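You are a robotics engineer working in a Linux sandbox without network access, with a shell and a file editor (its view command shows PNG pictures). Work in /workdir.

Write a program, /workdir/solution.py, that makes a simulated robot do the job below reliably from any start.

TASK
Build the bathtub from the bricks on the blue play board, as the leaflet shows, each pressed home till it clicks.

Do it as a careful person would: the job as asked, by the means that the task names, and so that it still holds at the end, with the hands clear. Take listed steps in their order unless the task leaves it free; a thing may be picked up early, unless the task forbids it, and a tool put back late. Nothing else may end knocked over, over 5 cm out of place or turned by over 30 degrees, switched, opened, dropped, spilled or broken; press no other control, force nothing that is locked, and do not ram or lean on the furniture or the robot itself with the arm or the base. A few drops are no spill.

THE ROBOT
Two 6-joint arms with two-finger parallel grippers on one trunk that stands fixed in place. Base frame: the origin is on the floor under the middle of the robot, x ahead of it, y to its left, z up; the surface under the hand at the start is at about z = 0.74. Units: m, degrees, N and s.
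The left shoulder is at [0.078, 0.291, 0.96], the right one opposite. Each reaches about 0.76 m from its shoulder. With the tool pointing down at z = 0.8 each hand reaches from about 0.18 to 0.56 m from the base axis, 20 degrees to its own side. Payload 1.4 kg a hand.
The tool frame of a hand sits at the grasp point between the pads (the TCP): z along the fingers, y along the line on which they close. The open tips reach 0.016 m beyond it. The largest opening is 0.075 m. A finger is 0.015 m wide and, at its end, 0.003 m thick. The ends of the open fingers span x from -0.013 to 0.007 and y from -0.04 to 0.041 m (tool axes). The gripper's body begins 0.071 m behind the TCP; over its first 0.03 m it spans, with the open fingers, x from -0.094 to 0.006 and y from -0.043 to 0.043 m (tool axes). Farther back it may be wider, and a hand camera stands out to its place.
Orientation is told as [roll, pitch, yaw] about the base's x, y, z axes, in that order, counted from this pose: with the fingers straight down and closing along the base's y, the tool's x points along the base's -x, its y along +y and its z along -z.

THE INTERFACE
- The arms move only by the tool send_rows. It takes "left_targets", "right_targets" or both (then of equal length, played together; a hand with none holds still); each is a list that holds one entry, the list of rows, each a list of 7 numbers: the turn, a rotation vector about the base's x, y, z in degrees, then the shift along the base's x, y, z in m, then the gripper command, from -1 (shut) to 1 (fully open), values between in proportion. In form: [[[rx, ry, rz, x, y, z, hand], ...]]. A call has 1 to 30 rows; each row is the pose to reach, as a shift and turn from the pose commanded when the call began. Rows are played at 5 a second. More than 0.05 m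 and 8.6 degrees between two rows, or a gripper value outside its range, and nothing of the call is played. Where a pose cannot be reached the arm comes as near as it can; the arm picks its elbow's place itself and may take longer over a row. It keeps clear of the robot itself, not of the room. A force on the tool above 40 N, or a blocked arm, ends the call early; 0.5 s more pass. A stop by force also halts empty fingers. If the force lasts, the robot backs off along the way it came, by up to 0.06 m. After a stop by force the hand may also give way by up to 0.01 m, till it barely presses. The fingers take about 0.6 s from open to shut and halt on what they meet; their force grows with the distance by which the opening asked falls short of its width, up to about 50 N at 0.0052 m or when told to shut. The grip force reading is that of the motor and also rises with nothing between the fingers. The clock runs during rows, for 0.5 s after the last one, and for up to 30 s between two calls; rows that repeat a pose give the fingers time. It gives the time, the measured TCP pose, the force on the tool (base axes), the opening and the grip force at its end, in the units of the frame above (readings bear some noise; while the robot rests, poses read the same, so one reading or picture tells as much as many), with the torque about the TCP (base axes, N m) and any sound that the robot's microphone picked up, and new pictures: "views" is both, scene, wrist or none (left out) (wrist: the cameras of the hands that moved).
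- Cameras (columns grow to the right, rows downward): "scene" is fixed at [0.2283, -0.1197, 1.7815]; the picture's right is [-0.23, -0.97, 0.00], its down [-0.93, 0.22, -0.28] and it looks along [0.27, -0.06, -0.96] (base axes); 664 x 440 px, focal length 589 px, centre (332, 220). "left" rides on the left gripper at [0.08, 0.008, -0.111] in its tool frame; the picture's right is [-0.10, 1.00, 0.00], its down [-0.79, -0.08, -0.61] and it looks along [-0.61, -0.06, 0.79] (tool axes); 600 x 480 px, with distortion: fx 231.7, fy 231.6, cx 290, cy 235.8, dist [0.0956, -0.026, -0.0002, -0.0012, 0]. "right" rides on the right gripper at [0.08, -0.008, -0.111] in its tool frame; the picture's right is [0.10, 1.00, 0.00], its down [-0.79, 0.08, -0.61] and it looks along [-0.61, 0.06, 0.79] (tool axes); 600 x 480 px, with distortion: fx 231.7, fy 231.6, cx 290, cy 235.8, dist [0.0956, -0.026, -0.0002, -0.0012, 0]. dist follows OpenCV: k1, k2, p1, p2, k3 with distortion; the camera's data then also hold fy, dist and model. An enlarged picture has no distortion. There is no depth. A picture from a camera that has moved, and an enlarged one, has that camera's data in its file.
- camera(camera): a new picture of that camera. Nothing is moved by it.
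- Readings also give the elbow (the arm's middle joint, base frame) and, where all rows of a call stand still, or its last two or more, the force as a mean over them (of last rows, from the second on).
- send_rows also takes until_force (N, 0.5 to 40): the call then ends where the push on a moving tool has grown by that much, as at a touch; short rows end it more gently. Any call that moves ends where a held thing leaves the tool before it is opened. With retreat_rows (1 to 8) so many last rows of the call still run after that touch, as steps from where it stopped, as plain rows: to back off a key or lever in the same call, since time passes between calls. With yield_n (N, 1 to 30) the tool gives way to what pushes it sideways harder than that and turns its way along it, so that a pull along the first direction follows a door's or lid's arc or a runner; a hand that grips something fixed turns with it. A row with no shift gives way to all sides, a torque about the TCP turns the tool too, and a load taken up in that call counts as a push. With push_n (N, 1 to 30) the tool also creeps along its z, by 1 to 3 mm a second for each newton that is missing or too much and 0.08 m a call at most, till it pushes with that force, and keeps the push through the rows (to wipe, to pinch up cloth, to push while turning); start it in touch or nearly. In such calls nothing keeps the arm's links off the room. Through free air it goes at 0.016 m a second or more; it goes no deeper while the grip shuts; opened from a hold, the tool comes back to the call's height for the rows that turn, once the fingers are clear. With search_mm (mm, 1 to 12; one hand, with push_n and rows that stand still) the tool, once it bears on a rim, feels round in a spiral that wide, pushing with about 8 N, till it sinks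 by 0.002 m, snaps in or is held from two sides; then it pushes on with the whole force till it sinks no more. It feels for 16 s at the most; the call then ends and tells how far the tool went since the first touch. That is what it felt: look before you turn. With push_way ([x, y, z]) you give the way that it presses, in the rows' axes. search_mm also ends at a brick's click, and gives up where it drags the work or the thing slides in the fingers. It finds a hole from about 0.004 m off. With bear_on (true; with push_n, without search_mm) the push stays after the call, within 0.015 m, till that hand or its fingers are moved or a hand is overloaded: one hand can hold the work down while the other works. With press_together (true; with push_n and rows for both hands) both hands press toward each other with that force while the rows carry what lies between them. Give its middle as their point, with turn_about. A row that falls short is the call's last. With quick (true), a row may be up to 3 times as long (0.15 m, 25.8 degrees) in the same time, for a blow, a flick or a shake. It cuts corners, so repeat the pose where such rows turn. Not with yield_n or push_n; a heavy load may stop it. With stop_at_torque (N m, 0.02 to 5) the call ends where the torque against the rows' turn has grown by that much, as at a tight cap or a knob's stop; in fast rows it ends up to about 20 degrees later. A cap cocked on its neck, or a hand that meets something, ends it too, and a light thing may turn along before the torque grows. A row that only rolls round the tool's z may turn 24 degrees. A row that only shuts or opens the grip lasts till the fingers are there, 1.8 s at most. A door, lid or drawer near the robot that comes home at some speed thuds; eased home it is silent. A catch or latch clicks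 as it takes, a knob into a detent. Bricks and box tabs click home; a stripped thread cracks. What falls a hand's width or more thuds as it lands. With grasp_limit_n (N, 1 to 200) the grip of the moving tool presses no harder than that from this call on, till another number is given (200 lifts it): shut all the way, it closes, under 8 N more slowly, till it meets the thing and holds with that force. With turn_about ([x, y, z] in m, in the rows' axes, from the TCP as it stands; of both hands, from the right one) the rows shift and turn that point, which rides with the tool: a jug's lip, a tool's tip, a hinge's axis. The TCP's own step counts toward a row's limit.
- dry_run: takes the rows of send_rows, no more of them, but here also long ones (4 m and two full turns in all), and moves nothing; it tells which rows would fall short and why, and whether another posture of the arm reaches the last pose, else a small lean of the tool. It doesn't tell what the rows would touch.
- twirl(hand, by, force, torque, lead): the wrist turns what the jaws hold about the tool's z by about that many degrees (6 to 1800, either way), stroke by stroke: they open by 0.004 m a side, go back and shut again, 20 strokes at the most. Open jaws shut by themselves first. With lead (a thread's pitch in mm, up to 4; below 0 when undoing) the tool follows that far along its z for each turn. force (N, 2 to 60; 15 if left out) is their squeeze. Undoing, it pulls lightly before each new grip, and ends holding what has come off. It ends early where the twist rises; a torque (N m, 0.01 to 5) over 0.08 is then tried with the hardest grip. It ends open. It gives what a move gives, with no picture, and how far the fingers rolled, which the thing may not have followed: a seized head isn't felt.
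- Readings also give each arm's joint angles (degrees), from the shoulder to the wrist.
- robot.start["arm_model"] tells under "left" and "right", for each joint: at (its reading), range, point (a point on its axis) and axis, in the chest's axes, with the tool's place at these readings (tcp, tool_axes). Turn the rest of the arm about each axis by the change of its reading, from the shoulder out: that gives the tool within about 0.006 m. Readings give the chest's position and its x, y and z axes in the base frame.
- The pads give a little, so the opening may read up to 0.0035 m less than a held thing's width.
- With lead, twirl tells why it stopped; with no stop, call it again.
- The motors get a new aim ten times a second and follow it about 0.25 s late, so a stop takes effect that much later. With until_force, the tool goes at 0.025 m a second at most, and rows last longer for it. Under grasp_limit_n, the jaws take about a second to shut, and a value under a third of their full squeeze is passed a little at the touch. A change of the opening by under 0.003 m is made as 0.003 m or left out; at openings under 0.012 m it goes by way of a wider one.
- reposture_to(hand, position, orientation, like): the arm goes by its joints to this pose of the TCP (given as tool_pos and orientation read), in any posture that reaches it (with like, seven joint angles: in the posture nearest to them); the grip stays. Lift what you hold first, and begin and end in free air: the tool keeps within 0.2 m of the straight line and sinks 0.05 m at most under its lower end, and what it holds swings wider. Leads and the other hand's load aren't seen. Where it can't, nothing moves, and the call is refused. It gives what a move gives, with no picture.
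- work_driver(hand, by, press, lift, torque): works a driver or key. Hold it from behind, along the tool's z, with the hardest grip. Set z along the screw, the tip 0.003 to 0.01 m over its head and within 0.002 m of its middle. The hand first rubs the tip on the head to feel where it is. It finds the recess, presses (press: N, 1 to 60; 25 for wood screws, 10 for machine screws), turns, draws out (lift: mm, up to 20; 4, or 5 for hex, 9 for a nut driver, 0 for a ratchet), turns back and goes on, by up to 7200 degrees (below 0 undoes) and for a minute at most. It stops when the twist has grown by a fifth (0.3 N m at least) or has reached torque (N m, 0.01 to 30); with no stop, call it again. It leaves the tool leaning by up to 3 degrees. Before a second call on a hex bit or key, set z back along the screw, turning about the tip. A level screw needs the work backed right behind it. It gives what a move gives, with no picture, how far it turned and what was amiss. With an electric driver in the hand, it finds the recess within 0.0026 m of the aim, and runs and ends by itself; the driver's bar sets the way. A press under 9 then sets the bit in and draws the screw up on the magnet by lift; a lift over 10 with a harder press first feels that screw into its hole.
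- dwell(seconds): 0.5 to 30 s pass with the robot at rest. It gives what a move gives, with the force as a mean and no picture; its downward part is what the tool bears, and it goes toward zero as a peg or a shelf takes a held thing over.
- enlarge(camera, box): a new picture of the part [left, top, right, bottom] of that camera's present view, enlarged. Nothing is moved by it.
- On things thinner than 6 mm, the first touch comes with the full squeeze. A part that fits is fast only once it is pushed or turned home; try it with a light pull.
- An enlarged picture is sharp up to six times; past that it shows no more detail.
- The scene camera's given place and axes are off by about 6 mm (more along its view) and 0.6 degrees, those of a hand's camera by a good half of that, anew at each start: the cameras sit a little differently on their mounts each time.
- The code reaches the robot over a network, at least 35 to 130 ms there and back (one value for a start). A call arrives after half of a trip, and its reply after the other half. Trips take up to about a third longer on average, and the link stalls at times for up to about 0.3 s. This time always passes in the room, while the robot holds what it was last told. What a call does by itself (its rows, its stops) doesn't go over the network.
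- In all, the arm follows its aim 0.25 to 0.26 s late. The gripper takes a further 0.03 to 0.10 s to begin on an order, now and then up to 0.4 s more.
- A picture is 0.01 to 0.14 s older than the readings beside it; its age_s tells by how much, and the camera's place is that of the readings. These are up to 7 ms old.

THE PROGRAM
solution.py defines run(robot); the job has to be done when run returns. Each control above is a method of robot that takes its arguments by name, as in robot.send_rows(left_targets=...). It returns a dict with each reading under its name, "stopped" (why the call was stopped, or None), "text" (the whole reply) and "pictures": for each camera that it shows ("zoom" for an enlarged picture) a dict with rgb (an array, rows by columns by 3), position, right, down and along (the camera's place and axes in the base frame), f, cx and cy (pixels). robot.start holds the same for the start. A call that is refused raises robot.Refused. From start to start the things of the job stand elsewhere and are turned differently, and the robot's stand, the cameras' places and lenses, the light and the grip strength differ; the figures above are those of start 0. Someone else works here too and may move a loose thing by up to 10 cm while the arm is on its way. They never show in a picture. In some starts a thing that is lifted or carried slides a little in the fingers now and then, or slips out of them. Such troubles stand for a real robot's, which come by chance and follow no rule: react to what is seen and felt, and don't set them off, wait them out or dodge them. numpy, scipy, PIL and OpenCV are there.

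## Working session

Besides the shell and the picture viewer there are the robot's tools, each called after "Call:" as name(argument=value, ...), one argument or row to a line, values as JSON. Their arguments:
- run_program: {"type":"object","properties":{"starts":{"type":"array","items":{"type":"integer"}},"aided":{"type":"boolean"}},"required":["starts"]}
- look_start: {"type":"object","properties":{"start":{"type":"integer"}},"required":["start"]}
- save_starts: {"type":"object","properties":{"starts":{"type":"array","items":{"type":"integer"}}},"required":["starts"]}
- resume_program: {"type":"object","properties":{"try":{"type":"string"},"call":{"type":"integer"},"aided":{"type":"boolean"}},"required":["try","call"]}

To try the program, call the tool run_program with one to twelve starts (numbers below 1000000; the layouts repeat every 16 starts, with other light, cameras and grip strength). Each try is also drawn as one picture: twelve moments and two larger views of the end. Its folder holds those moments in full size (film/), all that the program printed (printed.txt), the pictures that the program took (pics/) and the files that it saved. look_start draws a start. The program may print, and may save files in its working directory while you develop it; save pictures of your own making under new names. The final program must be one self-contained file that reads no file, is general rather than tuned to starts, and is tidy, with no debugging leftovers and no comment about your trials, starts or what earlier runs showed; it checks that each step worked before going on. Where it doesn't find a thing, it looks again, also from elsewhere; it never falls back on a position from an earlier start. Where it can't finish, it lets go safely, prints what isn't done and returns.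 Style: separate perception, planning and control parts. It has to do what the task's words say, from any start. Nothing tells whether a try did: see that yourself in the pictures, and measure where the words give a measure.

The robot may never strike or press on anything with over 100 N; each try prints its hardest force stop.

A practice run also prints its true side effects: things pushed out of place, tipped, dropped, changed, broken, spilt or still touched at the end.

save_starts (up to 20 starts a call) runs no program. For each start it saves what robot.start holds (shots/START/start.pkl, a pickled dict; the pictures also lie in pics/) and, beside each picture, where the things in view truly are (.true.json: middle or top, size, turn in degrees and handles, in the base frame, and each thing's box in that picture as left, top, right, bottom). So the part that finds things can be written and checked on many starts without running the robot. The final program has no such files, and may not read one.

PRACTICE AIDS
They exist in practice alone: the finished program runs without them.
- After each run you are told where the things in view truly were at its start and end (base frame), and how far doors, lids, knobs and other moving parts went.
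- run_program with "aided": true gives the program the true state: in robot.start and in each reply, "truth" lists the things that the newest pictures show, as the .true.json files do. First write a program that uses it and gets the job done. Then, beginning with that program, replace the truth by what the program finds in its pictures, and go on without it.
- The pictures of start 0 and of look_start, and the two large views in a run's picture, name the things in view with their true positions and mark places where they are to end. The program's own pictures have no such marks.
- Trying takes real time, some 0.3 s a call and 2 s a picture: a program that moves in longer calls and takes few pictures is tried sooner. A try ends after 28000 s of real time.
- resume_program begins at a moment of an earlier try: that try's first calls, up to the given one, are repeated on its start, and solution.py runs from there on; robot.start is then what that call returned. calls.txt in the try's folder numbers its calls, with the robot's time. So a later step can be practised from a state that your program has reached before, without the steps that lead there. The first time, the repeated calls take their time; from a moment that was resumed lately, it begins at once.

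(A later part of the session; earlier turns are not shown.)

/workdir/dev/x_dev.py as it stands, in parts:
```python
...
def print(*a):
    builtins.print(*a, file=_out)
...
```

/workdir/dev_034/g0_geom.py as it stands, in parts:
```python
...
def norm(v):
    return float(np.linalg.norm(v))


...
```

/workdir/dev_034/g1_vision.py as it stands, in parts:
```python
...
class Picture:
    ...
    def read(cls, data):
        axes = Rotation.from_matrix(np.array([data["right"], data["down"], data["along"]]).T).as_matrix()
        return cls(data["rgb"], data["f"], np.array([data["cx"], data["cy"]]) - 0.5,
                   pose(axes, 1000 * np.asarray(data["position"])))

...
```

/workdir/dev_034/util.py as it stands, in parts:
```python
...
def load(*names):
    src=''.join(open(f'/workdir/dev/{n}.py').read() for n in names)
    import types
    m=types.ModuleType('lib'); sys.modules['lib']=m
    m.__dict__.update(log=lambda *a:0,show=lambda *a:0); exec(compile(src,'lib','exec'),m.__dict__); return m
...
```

```bash
cd /workdir/runs; python - <<'E'
import re,glob,numpy as np,pickle,os
for f in sorted(glob.glob('/workdir/runs/03[2-5]_start*/out.txt')):
    L=open(f).read().split('\n'); call=None
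    for i,l in enumerate(L):
        if l.startswith('== call'): call=int(l.split()[2])
        if l.startswith('PICK') and int(re.search(r'tilt (\d+)',l).group(1))>45:
            res='?'
            for m in L[i+1:i+60]:
                if m.startswith('PICK'): break
                if 'shut w' in m:
                    w,W=map(float,re.search(r'shut w ([\d.]+) of ([\d.]+)',m).groups()); res='ok' if -5<w-W<2.5 else 'NOCLOSE'; break
                if 'UNSUITED' in m: res='unsuited';break
                if 'UNSTRADDLED' in m: res='unstraddled';break
                if 'Looking' in m: res='gone';break
            at=np.array(re.search(r'at \[(.*?)\]',l).group(1).split(),float)
            s=os.path.dirname(f)+'/s%04d.pkl'%call
            d=pickle.load(open(s,'rb')); p=min(d['loose'],key=lambda p:np.linalg.norm(p['place'][:3,3]-at))
            fit=[re.sub(r'.*(brick|plate) ','',m) for m in L[i+1:i+3] if ' fit ' in m]
            print(f.split('/')[-2],call,res,'ev %.2f'%p['evidence'],l[5:l.index(' at ')],at.round(),re.search(r'tilt (\d+)',l).group(0),fit)
E
```

```text
032_start37 341 ok ev 0.79 white 1x6 brick left [431. 133. 748.] tilt 90 ['0.84/0.81 361']
032_start39 318 ok ev 0.82 white 1x4 brick left [418.  32. 748.] tilt 90 ['0.79/0.78 294']
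032_start41 790 gone ev 0.68 grey 1x2 brick left [452. 228. 754.] tilt 180 ['0.43/0.42 111', '0.45/0.43 107']
032_start41 811 gone ev 0.49 grey 1x2 brick left [450. 242. 754.] tilt 179 ['0.42/0.41 126', '0.46/0.45 130']
032_start41 822 NOCLOSE ev 0.50 grey 1x2 brick left [449. 226. 754.] tilt 180 ['0.64/0.58 111']
032_start41 844 NOCLOSE ev 0.63 grey 1x2 brick left [457. 220. 754.] tilt 180 ['0.36/0.28 104', '0.60/0.57 120']
032_start41 879 gone ev 0.47 grey 1x2 brick left [467. 201. 754.] tilt 180 ['0.34/0.34 109', '0.36/0.34 126']
032_start42 386 ok ev 0.74 white 1x4 brick right [427.  -6. 748.] tilt 91 ['0.78/0.74 294']
032_start42 1000 unstraddled ev 0.77 grey 1x2 brick left [ 276. -278.  748.] tilt 90 ['0.78/0.74 165']
032_start42 1021 unstraddled ev 0.77 grey 1x2 brick left [ 270. -278.  748.] tilt 90 ['0.78/0.76 182']
032_start42 1041 gone ev 0.77 grey 1x2 brick right [ 270. -278.  748.] tilt 90 ['0.77/0.75 90']
032_start42 1063 ok ev 0.78 grey 1x2 brick right [ 277. -277.  748.] tilt 90 ['0.48/0.45 152', '0.55/0.54 152']
032_start42 1088 ok ev 0.64 grey 1x2 brick right [ 402. -239.  748.] tilt 90 ['0.84/0.81 105']
032_start42 1104 ok ev 0.64 grey 1x2 brick right [ 385. -198.  748.] tilt 90 ['0.77/0.70 109']
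032_start42 1120 ok ev 0.64 grey 1x2 brick right [ 384. -148.  748.] tilt 90 ['0.73/0.67 114']
032_start42 1138 ok ev 0.64 grey 1x2 brick right [ 383. -199.  748.] tilt 90 ['0.72/0.71 112']
032_start42 1156 ok ev 0.64 grey 1x2 brick right [ 384. -150.  748.] tilt 90 ['0.74/0.69 112']
032_start42 1172 ok ev 0.64 grey 1x2 brick right [383. -99. 748.] tilt 90 ['0.72/0.70 112']
034_start49 423 gone ev 0.79 white 1x4 brick right [ 433. -621.  748.] tilt 90 ['0.50/0.38 294 ', '0.53/0.41 294 ']
034_start49 434 gone ev 0.66 white 1x4 brick right [ 429. -601.  748.] tilt 91 ['0.56/0.41 294 ', '0.57/0.40 294 ']
034_start49 444 ok ev 0.70 white 1x4 brick right [ 430. -602.  748.] tilt 91 ['0.57/0.39 294 ']
034_start53 341 ok ev 0.81 white 1x6 brick left [424. 132. 748.] tilt 90 ['0.81/0.77 364 ']
034_start54 57 gone ev 0.82 yellow 2x4 brick left [428. 125. 754.] tilt 180 ['0.54/0.44 212 ', '0.58/0.46 212 NOCOLOUR']
034_start55 349 ok ev 0.82 white 1x4 brick left [421.  24. 748.] tilt 90 ['0.73/0.69 294 ']
034_start56 380 ok ev 0.89 white 1x4 brick left [429.   2. 748.] tilt 90 ['0.84/0.78 294 ']
034_start56 412 ok ev 0.75 white 1x4 brick right [ 380. -112.  748.] tilt 90 ['0.78/0.72 294 ']
034_start58 459 ok ev 0.83 white 1x4 brick right [428.  -4. 748.] tilt 90 ['0.78/0.74 294 ']
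035_start62 624 gone ev 0.83 blue 1x1 round brick left [440. 192. 748.] tilt 90 ['0.79/0.79 99 NOCOLOUR', '0.77/0.77 99 NOCOLOUR']
035_start62 637 ok ev 0.68 blue 1x1 round brick left [429. 173. 748.] tilt 90 ['0.78/0.78 94 ']
035_start65 40 gone ev 0.64 white 1x4 brick right [ 481. -218.  761.] tilt 180 ['0.49/0.44 182 ', '0.48/0.42 182 ']
035_start65 51 gone ev 0.55 white 1x4 brick right [ 479. -217.  761.] tilt 179 ['0.50/0.45 182 ', '0.50/0.46 182 ']
035_start65 62 gone ev 0.57 white 1x4 brick right [ 479. -218.  761.] tilt 178 ['0.55/0.51 209 NOCOLOUR', '0.49/0.43 184 ']
035_start65 73 gone ev 0.60 white 1x4 brick right [ 479. -217.  761.] tilt 177 ['0.58/0.54 209 NOCOLOUR', '0.57/0.50 209 NOCOLOUR']
035_start65 84 gone ev 0.61 white 1x4 brick right [ 479. -217.  761.] tilt 176 ['0.60/0.54 190 NOCOLOUR', '0.50/0.43 182 ']
035_start65 95 gone ev 0.64 white 1x4 brick right [ 479. -217.  761.] tilt 175 ['0.60/0.54 179 NOCOLOUR', '0.60/0.55 208 NOCOLOUR']
035_start65 106 gone ev 0.62 white 1x4 brick right [ 479. -217.  761.] tilt 175 ['0.52/0.45 208 NOCOLOUR', '0.61/0.52 212 NOCOLOUR']
035_start65 117 gone ev 0.62 white 1x4 brick right [ 479. -218.  761.] tilt 175 ['0.64/0.59 209 NOCOLOUR', '0.51/0.43 211 NOCOLOUR']
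035_start65 128 gone ev 0.62 white 1x4 brick right [ 478. -217.  761.] tilt 175 ['0.62/0.58 160 NOCOLOUR', '0.63/0.61 156 NOCOLOUR']
035_start65 141 gone ev 0.57 white 1x4 brick right [ 459. -212.  761.] tilt 173 ['0.61/0.56 158 NOCOLOUR', '0.64/0.56 146 NOCOLOUR']
035_start65 152 gone ev 0.58 white 1x4 brick right [ 474. -211.  761.] tilt 173 ['0.70/0.68 110 NOCOLOUR', '0.68/0.52 111 NOCOLOUR']
035_start65 165 gone ev 0.64 white 1x4 brick right [ 480. -210.  761.] tilt 172 ['0.57/0.52 158 NOCOLOUR', '0.58/0.49 166 NOCOLOUR']
035_start65 600 gone ev 0.83 white 1x4 brick right [ 433. -622.  748.] tilt 90 ['0.39/0.32 294 ', '0.56/0.45 294 ']
035_start65 612 ok ev 0.70 white 1x4 brick right [ 428. -602.  748.] tilt 91 ['0.65/0.45 294 ']
035_start69 354 ok ev 0.78 white 1x6 brick left [424. 132. 748.] tilt 90 ['0.78/0.74 358 ']
035_start70 58 gone ev 0.80 yellow 2x4 brick left [428. 123. 754.] tilt 180 ['0.54/0.45 204 ', '0.54/0.42 213 ']
035_start71 327 ok ev 0.81 white 1x4 brick left [420.  24. 748.] tilt 90 ['0.85/0.80 294 ']
```

```bash
cd /workdir/runs; cat /tmp/mo.py | head -20; grep -A9 -E '^== call (600|612) ' 035_start65/out.txt | cut -c1-170; grep -A6 -E '^== call (423|434|444) ' 034_start49/out.txt | cut -c1-170; grep -A5 -E '^== call (58) ' 035_start70/out.txt | cut -c1-170;  grep -A5 -E '^== call (624|637) ' 035_start62/out.txt | cut -c1-170
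```

```text
import sys,glob,cv2,numpy as np
# mo.py run ids... -> /tmp/m.jpg
ims=[]; run=None
for a in sys.argv[1:]:
    if 'start' in a: run=a; continue
    f=glob.glob(f'/workdir/runs/{run}/d{int(a):03d}_*.jpg')
    if not f: continue
    im=cv2.imread(f[0]); im=cv2.resize(im,(480,384),interpolation=cv2.INTER_AREA); cv2.putText(im,f'{run[9:]}:{a}',(5,20),0,.6,(0,255,0),2); ims.append(im)
c=3 if len(ims)>4 else 2
while len(ims)%c: ims.append(np.zeros_like(ims[0]))
cv2.imwrite('/tmp/m.jpg',np.vstack([np.hstack(ims[i:i+c]) for i in range(0,len(ims),c)]))
== call 600 cpu 97 rt 2644 
DONE 9 unclicked 0 t 734.6 call 600 rt 2644
== call 600 cpu 97 rt 2644 
PICK white 1x4 brick right at [ 433.08 -622.01  747.65] tilt 90  tool z [ 0.57 -0.03 -0.82] t 734.6
[247] fit white 1x4 brick 0.39/0.32 294 
[248] fit white 1x4 brick 0.56/0.45 294 
Looking again, because the white 1x4 brick is not where it was.
SETBACK call 604
[249] view gr4:86 gr2:82
survey missing []
== call 612 cpu 99 rt 2676 
PICK white 1x4 brick right at [ 428.08 -601.97  747.65] tilt 91  tool z [ 0.58 -0.02 -0.81] t 748.9
[250] fit white 1x4 brick 0.65/0.45 294 
  sight moved [ -8.17 -12.11  -0.  ] yaw -3.6 E [ 0.    0.   -2.5   4.11  5.69  0.02]
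[251] fit white 1x4 brick 0.82/0.76 294 
  sight moved [-0.5  2.4 -0. ] yaw 1.9 E [ 0.    0.   -6.46  4.09  4.18  0.07]
[252] fit white 1x4 brick 0.83/0.80 294 
  sight moved [-0.45 -0.26  0.  ] yaw 0.2 E [ 0.    0.   -5.19  4.17  3.9   0.09]
  at [ 0.18  1.06 -0.18]
  shut w 63.0 of 63.4 from 75
== call 423 cpu 55 rt 3558 
DONE 9 unclicked 0 t 538.5 call 423 rt 3558
== call 423 cpu 55 rt 3558 
PICK white 1x4 brick right at [ 432.84 -621.44  747.65] tilt 90  tool z [ 0.57 -0.03 -0.82] t 538.5
[218] fit white 1x4 brick 0.50/0.38 294 
[219] fit white 1x4 brick 0.53/0.41 294 
Looking again, because the white 1x4 brick is not where it was.
SETBACK call 427
[220] view gr4:83 gr2:75
--
== call 434 cpu 57 rt 3616 
PICK white 1x4 brick right at [ 428.65 -601.49  747.65] tilt 91  tool z [ 0.59 -0.03 -0.81] t 552.6
[221] fit white 1x4 brick 0.56/0.41 294 
[222] fit white 1x4 brick 0.57/0.40 294 
Looking again, because the white 1x4 brick is not where it was.
SETBACK call 437
[223] view gr4:83 gr2:75
--
== call 444 cpu 59 rt 3664 
PICK white 1x4 brick right at [ 429.87 -602.28  747.65] tilt 91  tool z [ 0.59 -0.03 -0.8 ] t 566.3
[224] fit white 1x4 brick 0.57/0.39 294 
  sight moved [ -9.08 -12.42   0.  ] yaw 1.9 E [ 0.    0.   -2.75  1.47  3.83 -0.01]
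[225] fit white 1x4 brick 0.79/0.73 294 
  sight moved [-1.56  2.74  0.  ] yaw -3.5 E [ 0.    0.   -5.52  4.26  4.09  0.08]
[226] fit white 1x4 brick 0.81/0.73 288 
== call 58 cpu 17 rt 333 
PICK yellow 2x4 brick left at [428.28 123.32 753.65] tilt 180  tool z [ 0.57 -0.09 -0.82] t 24.4
[12] fit yellow 2x4 brick 0.54/0.45 204 
[13] fit yellow 2x4 brick 0.54/0.42 213 
Looking again, because the yellow 2x4 brick is not where it was.
SETBACK call 63
== call 624 cpu 60 rt 3454 
DONE 14 unclicked 0 t 777.6 call 624 rt 3454
== call 624 cpu 60 rt 3454 
PICK blue 1x1 round brick left at [439.53 191.77 747.71] tilt 90  tool z [ 0.57 -0.06 -0.82] t 612.4
[321] fit blue 1x1 round brick 0.79/0.79 99 NOCOLOUR
[322] fit blue 1x1 round brick 0.77/0.77 99 NOCOLOUR
Looking again, because the blue 1x1 round brick is not where it was.
SETBACK call 629
--
== call 637 cpu 62 rt 3496 
PICK blue 1x1 round brick left at [428.99 173.31 747.68] tilt 90  tool z [ 0.57 -0.05 -0.82] t 794.1
[324] fit blue 1x1 round brick 0.78/0.78 94 
  sight moved [ 2.53 11.38  0.  ] yaw 0.9 E [ 0.    0.   -3.29  0.09 -0.2  -0.02]
[325] fit blue 1x1 round brick 0.77/0.77 99 NOCOLOUR
  sight moved [0.21 0.47 0.  ] yaw -0.4 E [ 0.    0.   -3.41  0.02  0.09 -0.02]
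```

```bash
cd /workdir/runs; python /tmp/mo.py 035_start65 247 248 250 251 035_start70 12 13 035_start62 321 324 325
```

```text
(no output)
```

View /tmp/m.jpg

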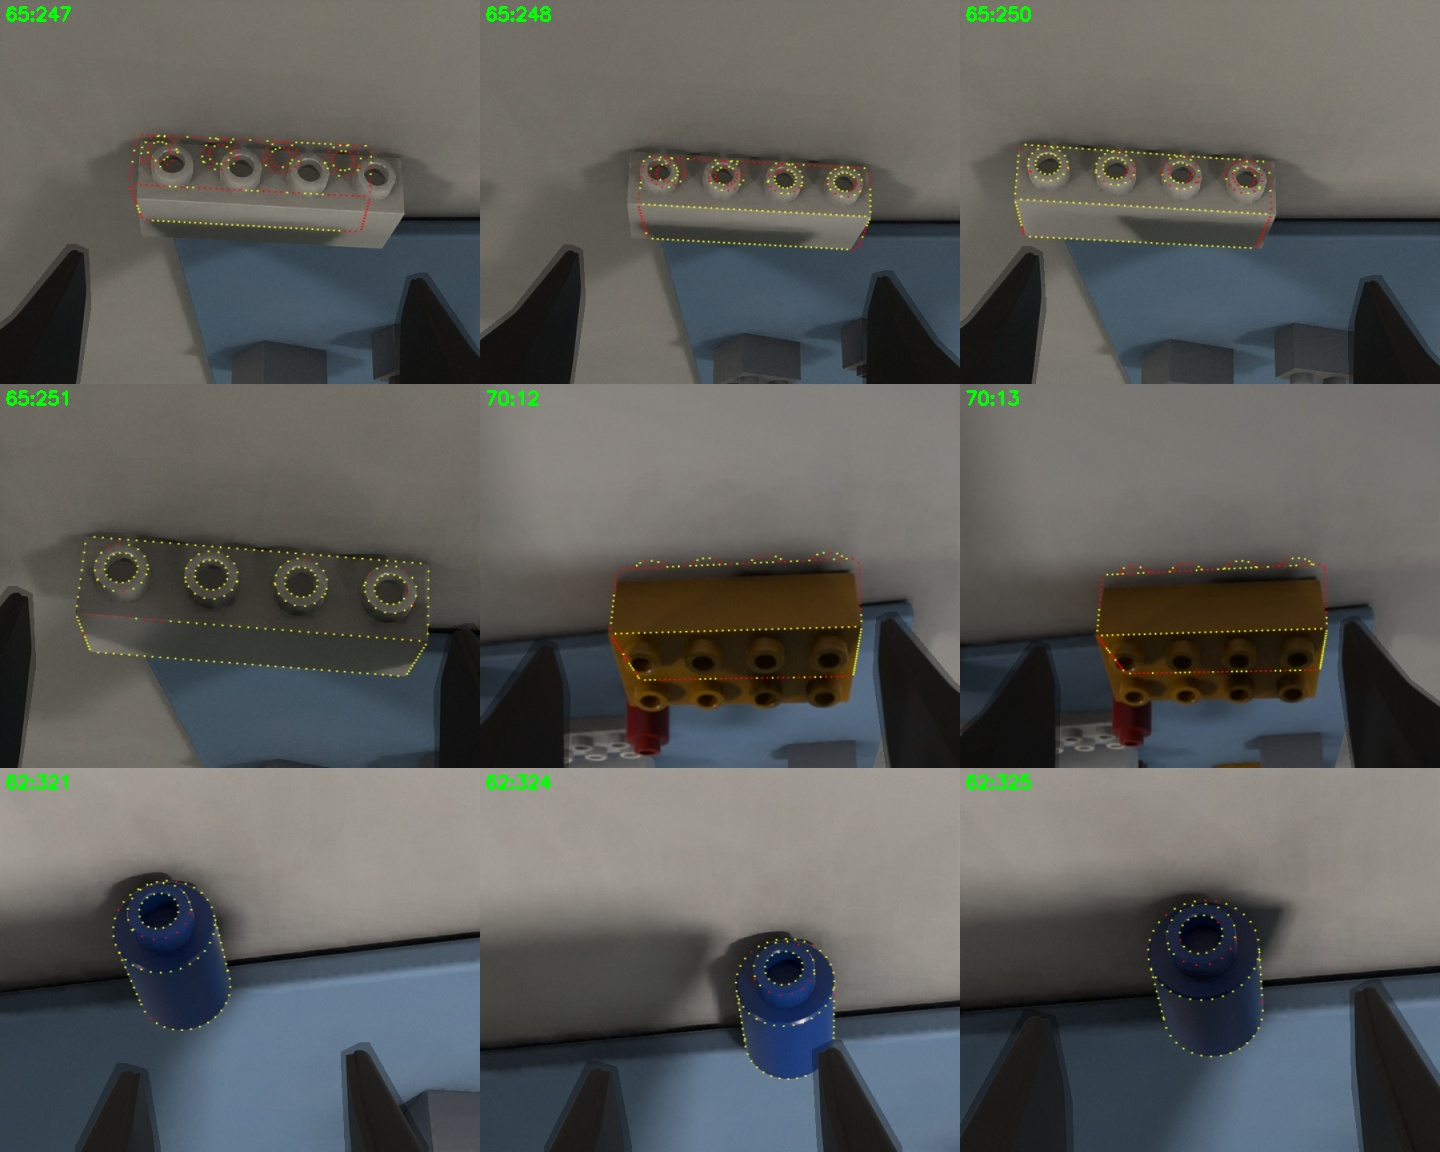

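```bash
cd /workdir/runs; python - <<'E'
import re,glob
from collections import Counter
c=Counter(); t=Counter()
for f in sorted(glob.glob('03[45]_start*/out.txt')):
    for l in open(f):
        m=re.search(r'\[(\d+)\] fit (.*) ([\d.]+)/([\d.]+) (\d+) ?(NOCOLOUR)?',l)
        if m and float(m[3])>.7:
            t[m[2]]+=1
            if m[6]: c[m[2],f[:11]]+=1
print(t); print(c)
E
grep -h 'Looking' 03[45]_start*/out.txt | sed 's/Looking again, because //' | sort | uniq -c | sort -rn | head -30; sed -n 1,140p /workdir/dev/g1_vision.py | grep -n -A14 'class Picture'; grep -n -A45 '^def refine' /workdir/dev/g1_vision.py; grep -n -A12 '^def moved_in_view' /workdir/dev/g1_vision.py
```

```text
Counter({'green 6x10 plate': 2958, 'yellow 2x4 brick': 354, 'white 1x6 brick': 348, 'white 1x4 brick': 347, 'grey 1x2 brick': 340, 'blue 2x3 plate': 328, 'white 2x8 plate': 300, 'brown 1x4 plate': 293, 'blue 1x1 round brick': 259, 'red 1x1 round brick': 151, 'purple 1x2 brick': 139, 'grey 2x2 brick': 129, 'pink 2x2 round brick': 122})
Counter({('blue 1x1 round brick', '035_start62'): 4, ('brown 1x4 plate', '034_start49'): 1, ('blue 1x1 round brick', '034_start49'): 1, ('blue 1x1 round brick', '034_start58'): 1, ('red 1x1 round brick', '034_start58'): 1, ('red 1x1 round brick', '035_start60'): 1})
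     20 the white 1x4 brick is not where it was.
     12 no grasp leads on toward setting the grey 2x2 brick.
     11 the green 6x10 plate is not where it was.
      9 the brown 1x4 plate is not where it was.
      5 the yellow 2x4 brick is not where it was.
      4 the blue 1x1 round brick is not where it was.
      3 the white 2x8 plate is not where it was.
      2 the white 1x6 brick has slid in the fingers.
      2 the left arm stopped in row 4 (left hand): the held thing left the tool.
      2 the grey 1x2 brick is not where it was.
      2 the fingers did not close on the grey 2x2 brick.
      1 the white 2x8 plate has slid in the fingers.
      1 the white 1x6 brick is not where it was.
      1 the red 1x1 round brick is not where it was.
      1 the red 1x1 round brick has slid in the fingers.
      1 the pink 2x2 round brick is not where it was.
      1 the left arm stopped in row 5 (left hand): the force on the tool passed its limit at 40 N (the readings are from after the stop).
      1 the left arm stopped in row 20 (left hand): the held thing left the tool.
      1 the left arm stopped in row 11 (left hand): the held thing left the tool.
      1 the grey 2x2 brick is not where it was.
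      1 the blue 2x3 plate is not where it was.
      1 the blue 1x1 round brick would not go onto its studs.
      1 the blue 1x1 round brick has slid in the fingers.
      1 no grasp leads on toward setting the brown 1x4 plate.
126:class Picture:
127-    """An undistorted picture, the camera's pose in the room, and its edge strengths."""
128-
129-    def __init__(self, rgb, f, centre, camera=None):
130-        self.rgb, self.f, self.centre, self.camera = np.ascontiguousarray(rgb), f, centre, camera
131-        self.size = np.array(self.rgb.shape[1::-1])
132-        self.smooth = cv2.GaussianBlur(self.rgb.astype(np.float32), (0, 0), 0.8) + 14
133-        self.light = cv2.GaussianBlur((self.rgb.astype(np.float32) + 14) ** GAMMA, (0, 0), 0.8)
134-        self.blocked = np.zeros(self.rgb.shape[:2], np.uint8)
135-        self.token, self._responses = object(), {}
136-
137-    @classmethod
138-    def read(cls, data):
139-        axes = Rotation.from_matrix(np.array([data["right"], data["down"], data["along"]]).T).as_matrix()
140-        return cls(data["rgb"], data["f"], np.array([data["cx"], data["cy"]]) - 0.5,
280:def refine(picture, model, place, reaches=(6, 4, 3, 2), screens=(), prior=None):
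281-    """Fit the model's pose (camera frame) to the picture's edges."""
282-    information, rows = np.zeros((6, 6)), None
283-    for number, reach in enumerate(reaches):
284-        if number % 2 == 0:
285-            rows = visible_edges(picture, model, place, screens)
286-        if len(rows) < 12:
287-            return Fit(place, rows, np.zeros(len(rows)), information)
288-        place, information = adjust([(picture, rows)], place, reach, prior)
289-    return Fit(place, rows, support_of(picture, rows, place), information)
290-
291-
292-def slide(picture, rows, place, reach, step, weights=None):
293-    """Edge agreement for every shift of the projected edges within reach (pixels)."""
294-    cells = int(np.ceil(reach / step))
295-    maps = picture.responses(step)
296-    _, pixels, normals = project_edges(picture, rows, place)
297-    at = ((pixels + 0.5) / step - 0.5).round().astype(int)
298-    bins = np.round(np.arctan2(normals[:, 1], normals[:, 0]) / (np.pi / 8)).astype(int) % 8
299-    total = np.zeros((2 * cells + 1, 2 * cells + 1), np.float32)
300-    weights = np.ones(len(rows)) if weights is None else weights
301-    height, width = maps.shape[1:]
302-    for (x, y), b, w in zip(at.tolist(), bins.tolist(), weights.tolist()):
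303-        x0, x1, y0, y1 = max(x - cells, 0), min(x + cells + 1, width), max(y - cells, 0), min(y + cells + 1, height)
304-        if x0 < x1 and y0 < y1:
305-            total[y0 - y + cells:y1 - y + cells, x0 - x + cells:x1 - x + cells] += w * maps[b, y0:y1, x0:x1]
306-    return total / max(weights.sum(), 1e-9)
307-
308-
309-def peaks(table, count, step):
310-    """The best local maxima of a table from slide, as (value, shift in pixels)."""
311-    rows, columns = np.nonzero(table >= cv2.dilate(table, np.ones((5, 5), np.uint8)))
312-    order = np.argsort(-table[rows, columns])[:count]
313-    return [(float(table[rows[i], columns[i]]), step * (np.array([columns[i], rows[i]]) - len(table) // 2))
314-            for i in order]
315-
316-
317-def moved_in_view(picture, model, place, pixels):
318-    """The pose moved across the line of sight so that the model shows shifted by these pixels."""
319-    centre = apply(place, model.centre)
320-    return shift(*(np.asarray(pixels) * centre[2] / picture.f), 0) @ place
321-
322-
323-# A finger in the tool's frame; y counts outward from its pad.
324-TIP, WIDEST = 16.0, 75.0
325-FINGER_TIP_OUTER, FINGER_KINK, FINGER_ROOT = (6.6, 2.5, TIP), (5.9, 7.5, -10.8), (6.6, 29.6, -65.4)
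317:def moved_in_view(picture, model, place, pixels):
318-    """The pose moved across the line of sight so that the model shows shifted by these pixels."""
319-    centre = apply(place, model.centre)
320-    return shift(*(np.asarray(pixels) * centre[2] / picture.f), 0) @ place
321-
322-
323-# A finger in the tool's frame; y counts outward from its pad.
324-TIP, WIDEST = 16.0, 75.0
325-FINGER_TIP_OUTER, FINGER_KINK, FINGER_ROOT = (6.6, 2.5, TIP), (5.9, 7.5, -10.8), (6.6, 29.6, -65.4)
326-FINGER_TIP_FRONT, FINGER_TIP_BACK, FINGER_BACK = (5.1, 0.0, 16.5), (-8.0, 0.0, 15.7), (-41.6, 1.4, -24.0)
327-
328-
329-def on_finger(points, opening, side):
```

```bash
cd /workdir/runs; python - <<'E'
import re,glob,numpy as np
for f in sorted(glob.glob('035_start*/out.txt')+glob.glob('034_start*/out.txt')):
    L=open(f).read().split('\n'); last=None
    for i,l in enumerate(L):
        if l.startswith('PICK'): last=l
        if 'is not where it was' in l and 'start65' not in f:
            nxt=next((m for m in L[i:] if m.startswith('PICK')),'')
            g=lambda s:(s[5:s.index(' at ')],np.array(re.search(r'at \[(.*?)\]',s).group(1).split(),float).round().astype(int)[:2].tolist()) if s else None
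            print(f[:11],l[27:-21],'|',' '.join(re.sub(r' fit .*(brick|plate)','',m) for m in L[i-2:i]),'|',g(last),'->',g(nxt))
E
```

```text
034_start48 white 1x4 brick | [229] 0.09/0.04 313  [230] 0.11/0.06 206  | ('white 1x4 brick right', [381, -89]) -> ('white 1x4 brick right', [387, -11])
034_start48 green 6x10 plate | [497] 0.29/0.07 1075  [498] 0.51/0.40 1911  | ('blue 1x1 round brick right', [392, -294]) -> ('blue 1x1 round brick right', [391, -268])
034_start49 yellow 2x4 brick | [50] 0.14/0.09 367 NOCOLOUR [51] 0.17/0.14 348 NOCOLOUR | ('yellow 2x4 brick right', [392, -42]) -> ('yellow 2x4 brick right', [311, 42])
034_start49 white 1x4 brick | [218] 0.50/0.38 294  [219] 0.53/0.41 294  | ('white 1x4 brick right', [433, -621]) -> ('white 1x4 brick right', [429, -601])
034_start49 white 1x4 brick | [221] 0.56/0.41 294  [222] 0.57/0.40 294  | ('white 1x4 brick right', [429, -601]) -> ('white 1x4 brick right', [430, -602])
034_start49 brown 1x4 plate | [309] 0.18/0.04 197 NOCOLOUR [310] 0.22/0.04 175 NOCOLOUR | ('brown 1x4 plate right', [392, -43]) -> ('brown 1x4 plate left', [415, 82])
034_start49 brown 1x4 plate | [312] 0.51/0.51 32 NOCOLOUR [313] 0.44/0.44 32  | ('brown 1x4 plate left', [415, 82]) -> ('brown 1x4 plate left', [415, 89])
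034_start49 brown 1x4 plate | [315] 0.42/0.22 56 NOCOLOUR [316] 0.52/0.38 69 NOCOLOUR | ('brown 1x4 plate left', [415, 89]) -> ('brown 1x4 plate left', [414, 88])
034_start49 brown 1x4 plate | [318] 0.48/0.36 66 NOCOLOUR [319] 0.46/0.34 76 NOCOLOUR | ('brown 1x4 plate left', [414, 88]) -> ('brown 1x4 plate left', [414, 88])
034_start49 brown 1x4 plate | [321] 0.41/0.33 69 NOCOLOUR [322] 0.51/0.42 73 NOCOLOUR | ('brown 1x4 plate left', [414, 88]) -> ('brown 1x4 plate left', [415, 88])
034_start49 brown 1x4 plate | [324] 0.43/0.35 44 NOCOLOUR [325] 0.39/0.30 37 NOCOLOUR | ('brown 1x4 plate left', [415, 88]) -> ('brown 1x4 plate left', [415, 88])
034_start49 brown 1x4 plate | [327] 0.39/0.25 71 NOCOLOUR [328] 0.42/0.33 72 NOCOLOUR | ('brown 1x4 plate left', [415, 88]) -> ('brown 1x4 plate left', [415, 87])
034_start49 brown 1x4 plate | [330] 0.42/0.33 50 NOCOLOUR [331] 0.59/0.57 57 NOCOLOUR | ('brown 1x4 plate left', [415, 87]) -> ('brown 1x4 plate left', [415, 87])
034_start49 brown 1x4 plate | [333] 0.76/0.71 40 NOCOLOUR [334] 0.62/0.52 53 NOCOLOUR | ('brown 1x4 plate left', [415, 87]) -> ('brown 1x4 plate right', [416, 86])
034_start49 blue 1x1 round brick | [405] 0.34/0.34 25 NOCOLOUR [406] 0.39/0.39 21 NOCOLOUR | ('blue 1x1 round brick left', [573, 136]) -> ('blue 1x1 round brick left', [575, 113])
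034_start49 blue 1x1 round brick | [408] 0.21/0.21 27 NOCOLOUR [409] 0.27/0.27 25 NOCOLOUR | ('blue 1x1 round brick left', [575, 113]) -> ('blue 1x1 round brick left', [636, 112])
034_start49 blue 1x1 round brick | [414] 0.43/0.43 32 NOCOLOUR [415] 0.77/0.77 18 NOCOLOUR | ('blue 1x1 round brick left', [636, 112]) -> ('blue 1x1 round brick left', [648, 89])
034_start49 green 6x10 plate | [431] 0.32/0.06 1810  [432] 0.34/0.18 1990  | ('blue 1x1 round brick right', [396, -65]) -> ('blue 1x1 round brick right', [395, -302])
034_start49 green 6x10 plate | [442] 0.29/0.10 1672  [443] 0.32/0.09 2037  | ('blue 1x1 round brick right', [395, -302]) -> ('blue 1x1 round brick right', [393, -256])
034_start49 green 6x10 plate | [451] 0.26/0.11 1991  [452] 0.46/0.08 1991  | ('blue 1x1 round brick right', [393, -256]) -> ('blue 1x1 round brick right', [390, -256])
034_start49 green 6x10 plate | [460] 0.30/0.07 1626  [461] 0.45/0.10 1924  | ('blue 1x1 round brick right', [390, -256]) -> ('blue 1x1 round brick right', [388, -255])
034_start49 green 6x10 plate | [475] 0.28/0.14 1608  [476] 0.45/0.08 1903  | ('blue 1x1 round brick right', [385, -213]) -> ('blue 1x1 round brick right', [391, -256])
034_start49 green 6x10 plate | [484] 0.26/0.10 2053  [485] 0.44/0.08 2023  | ('blue 1x1 round brick right', [391, -256]) -> ('blue 1x1 round brick right', [390, -256])
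034_start49 green 6x10 plate | [493] 0.27/0.06 1792  [494] 0.35/0.05 2023  | ('blue 1x1 round brick right', [390, -256]) -> ('blue 1x1 round brick right', [390, -257])
034_start49 green 6x10 plate | [504] 0.26/0.08 1753  [505] 0.41/0.07 1873  | ('blue 1x1 round brick right', [390, -257]) -> ('blue 1x1 round brick right', [392, -255])
034_start50 white 2x8 plate | [61] 0.12/0.06 523  [62] 0.11/0.04 517  | ('white 2x8 plate right', [330, -249]) -> ('white 2x8 plate right', [343, -183])
034_start51 white 1x4 brick | [202] 0.28/0.20 167  [203] 0.39/0.37 158  | ('white 1x4 brick left', [564, 127]) -> ('white 1x4 brick right', [638, -353])
034_start52 yellow 2x4 brick | [31] 0.08/0.02 482 NOCOLOUR [32] 0.10/0.02 482 NOCOLOUR | ('yellow 2x4 brick right', [383, -25]) -> ('yellow 2x4 brick right', [295, -6])
034_start53 grey 1x2 brick | [376] 0.47/0.30 170  [377] 0.50/0.35 170  | ('grey 1x2 brick right', [392, -50]) -> ('grey 1x2 brick right', [380, -46])
034_start54 yellow 2x4 brick | [12] 0.54/0.44 212  [13] 0.58/0.46 212 NOCOLOUR | ('yellow 2x4 brick left', [428, 125]) -> ('yellow 2x4 brick left', [421, 131])
034_start54 white 2x8 plate | [76] 0.12/0.02 634  [77] 0.14/0.02 634  | ('white 2x8 plate right', [333, -125]) -> ('white 2x8 plate right', [361, -42])
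034_start54 white 1x4 brick | [229] 0.35/0.27 242  [230] 0.37/0.30 242  | ('white 1x4 brick left', [568, 1]) -> ('white 1x4 brick right', [584, -431])
034_start56 white 1x4 brick | [206] 0.20/0.17 294  [207] 0.26/0.19 294  | ('white 1x4 brick left', [429, 2]) -> ('white 1x4 brick right', [380, -112])
034_start57 yellow 2x4 brick | [19] 0.21/0.04 482  [20] 0.24/0.06 482  | ('yellow 2x4 brick right', [380, -22]) -> ('yellow 2x4 brick right', [334, 24])
034_start58 green 6x10 plate | [327] 0.42/0.18 1948  [328] 0.45/0.27 1955  | ('brown 1x4 plate right', [383, -40]) -> ('brown 1x4 plate right', [393, -320])
035_start60 red 1x1 round brick | [369] 0.19/0.19 99 NOCOLOUR [370] 0.26/0.26 99 NOCOLOUR | ('red 1x1 round brick right', [511, -100]) -> ('red 1x1 round brick right', [585, -160])
035_start61 white 1x6 brick | [169] 0.41/0.32 328  [170] 0.43/0.32 329  | ('white 1x6 brick left', [642, -51]) -> ('white 1x6 brick right', [362, -148])
035_start62 blue 1x1 round brick | [321] 0.79/0.79 99 NOCOLOUR [322] 0.77/0.77 99 NOCOLOUR | ('blue 1x1 round brick left', [440, 192]) -> ('blue 1x1 round brick left', [429, 173])
035_start62 grey 2x2 brick | [400] 0.48/0.44 215  [401] 0.49/0.47 213  | ('grey 2x2 brick right', [665, -254]) -> None
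035_start64 green 6x10 plate | [299] 0.43/0.17 1976  [300] 0.47/0.23 1984  | ('brown 1x4 plate right', [381, -51]) -> ('brown 1x4 plate right', [383, -301])
035_start67 white 2x8 plate | [84] 0.15/0.08 519  [85] 0.30/0.15 460  | ('white 2x8 plate right', [382, -48]) -> ('white 2x8 plate right', [379, 53])
035_start67 white 1x4 brick | [199] 0.34/0.27 191  [200] 0.35/0.30 200  | ('white 1x4 brick left', [564, 126]) -> ('white 1x4 brick right', [639, -354])
035_start67 pink 2x2 round brick | [251] 0.36/0.26 235  [252] 0.41/0.31 235  | ('pink 2x2 round brick left', [573, 34]) -> ('pink 2x2 round brick right', [590, 16])
035_start68 blue 2x3 plate | [100] 0.47/0.43 314  [101] 0.54/0.45 314  | ('blue 2x3 plate right', [587, -611]) -> ('blue 2x3 plate right', [587, -607])
035_start69 grey 1x2 brick | [374] 0.55/0.47 163  [375] 0.54/0.37 162  | ('grey 1x2 brick right', [391, -33]) -> ('grey 1x2 brick right', [383, -36])
035_start70 yellow 2x4 brick | [12] 0.54/0.45 204  [13] 0.54/0.42 213  | ('yellow 2x4 brick left', [428, 123]) -> ('yellow 2x4 brick left', [422, 131])
```

```bash
cd /workdir/runs; python /tmp/mo.py 035_start64 299 300 035_start69 374 375 035_start68 100 101 035_start61 169 170 034_start56 207; grep -B12 -A3 -F '[299]' 035_start64/out.txt | cut -c1-170; grep -B1 -A12 -F '[374]' 035_start69/out.txt | cut -c1-170;  grep -B1 -A12 -F '[100]' 035_start68/out.txt | cut -c1-170
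```

```text
  sight moved [0.67 0.36 0.  ] yaw 0.0 E [ 0.    0.   -6.41 -3.23 -2.96  0.07]
  at [ 0.41 -1.45  2.19]
[296] fit brown 1x4 plate 0.72/0.55 283 
  sight moved [-0.24 -0.01  0.  ] yaw -0.1 E [ 0.    0.   -6.93 -3.18 -2.76  0.07]
  at [ 0.14 -1.09  2.33]
[297] fit brown 1x4 plate 0.70/0.55 283 
  sight moved [-0.31  0.48 -0.  ] yaw 0.1 E [ 0.    0.   -6.57 -3.09 -2.92  0.06]
  at [ 0.34 -1.24  2.27]
  shut w 14.7 of 15.4 from 39
  free 0.78 again 0.64 first 0.65
[298] held 0.65/0.59 slid [-0.56 -0.74  0.   -0.05 -0.32 -0.06] w 14.7
SET brown 1x4 plate
[299] fit green 6x10 plate 0.43/0.17 1976 
[300] fit green 6x10 plate 0.47/0.23 1984 
Looking again, because the green 6x10 plate is not where it was.
SETBACK call 553
PICK grey 1x2 brick right at [391.36 -33.21 749.6 ] tilt 0  tool z [ 0.  0. -1.] t 960.9
[374] fit grey 1x2 brick 0.55/0.47 163 
[375] fit grey 1x2 brick 0.54/0.37 162 
Looking again, because the grey 1x2 brick is not where it was.
SETBACK call 768
[376] view gr4:80 gr2:72
survey missing []
== call 777 cpu 89 rt 3775 
PICK grey 1x2 brick right at [383.07 -35.97 749.6 ] tilt 0  tool z [ 0.  0. -1.] t 1002.6
[377] fit grey 1x2 brick 0.83/0.82 182 
  sight moved [ 2.11 -0.83  0.  ] yaw -0.0 E [ 0.    0.   -2.01 -2.09  0.19  0.05]
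[378] fit grey 1x2 brick 0.72/0.71 182 
  sight moved [-0.36 -0.23  0.  ] yaw 0.2 E [ 0.    0.   -2.98 -2.7   0.33  0.05]
[379] fit grey 1x2 brick 0.73/0.69 180 
  neighbour moved [ 2.31 -2.47  6.22]
[100] fit blue 2x3 plate 0.47/0.43 314 
[101] fit blue 2x3 plate 0.54/0.45 314 
Looking again, because the blue 2x3 plate is not where it was.
SETBACK call 215
[102] view wh6:96 wh4:93 gr2:86 bl6:84 pu2:83 gr4:82
survey missing []
== call 223 cpu 30 rt 1065 
PICK blue 2x3 plate right at [ 586.89 -606.59  750.2 ] tilt 0  tool z [ 0.63  0.12 -0.77] t 280.3
[103] fit blue 2x3 plate 0.80/0.75 313 
  sight moved [ 8.17 -1.34  0.  ] yaw 0.9 E [ 0.    0.   -6.98 -1.3   1.17  0.  ]
[104] fit grey 1x2 brick 0.83/0.82 159 
  neighbour moved [-0.94 -2.05  0.27]
[105] fit blue 2x3 plate 0.79/0.77 314 
```

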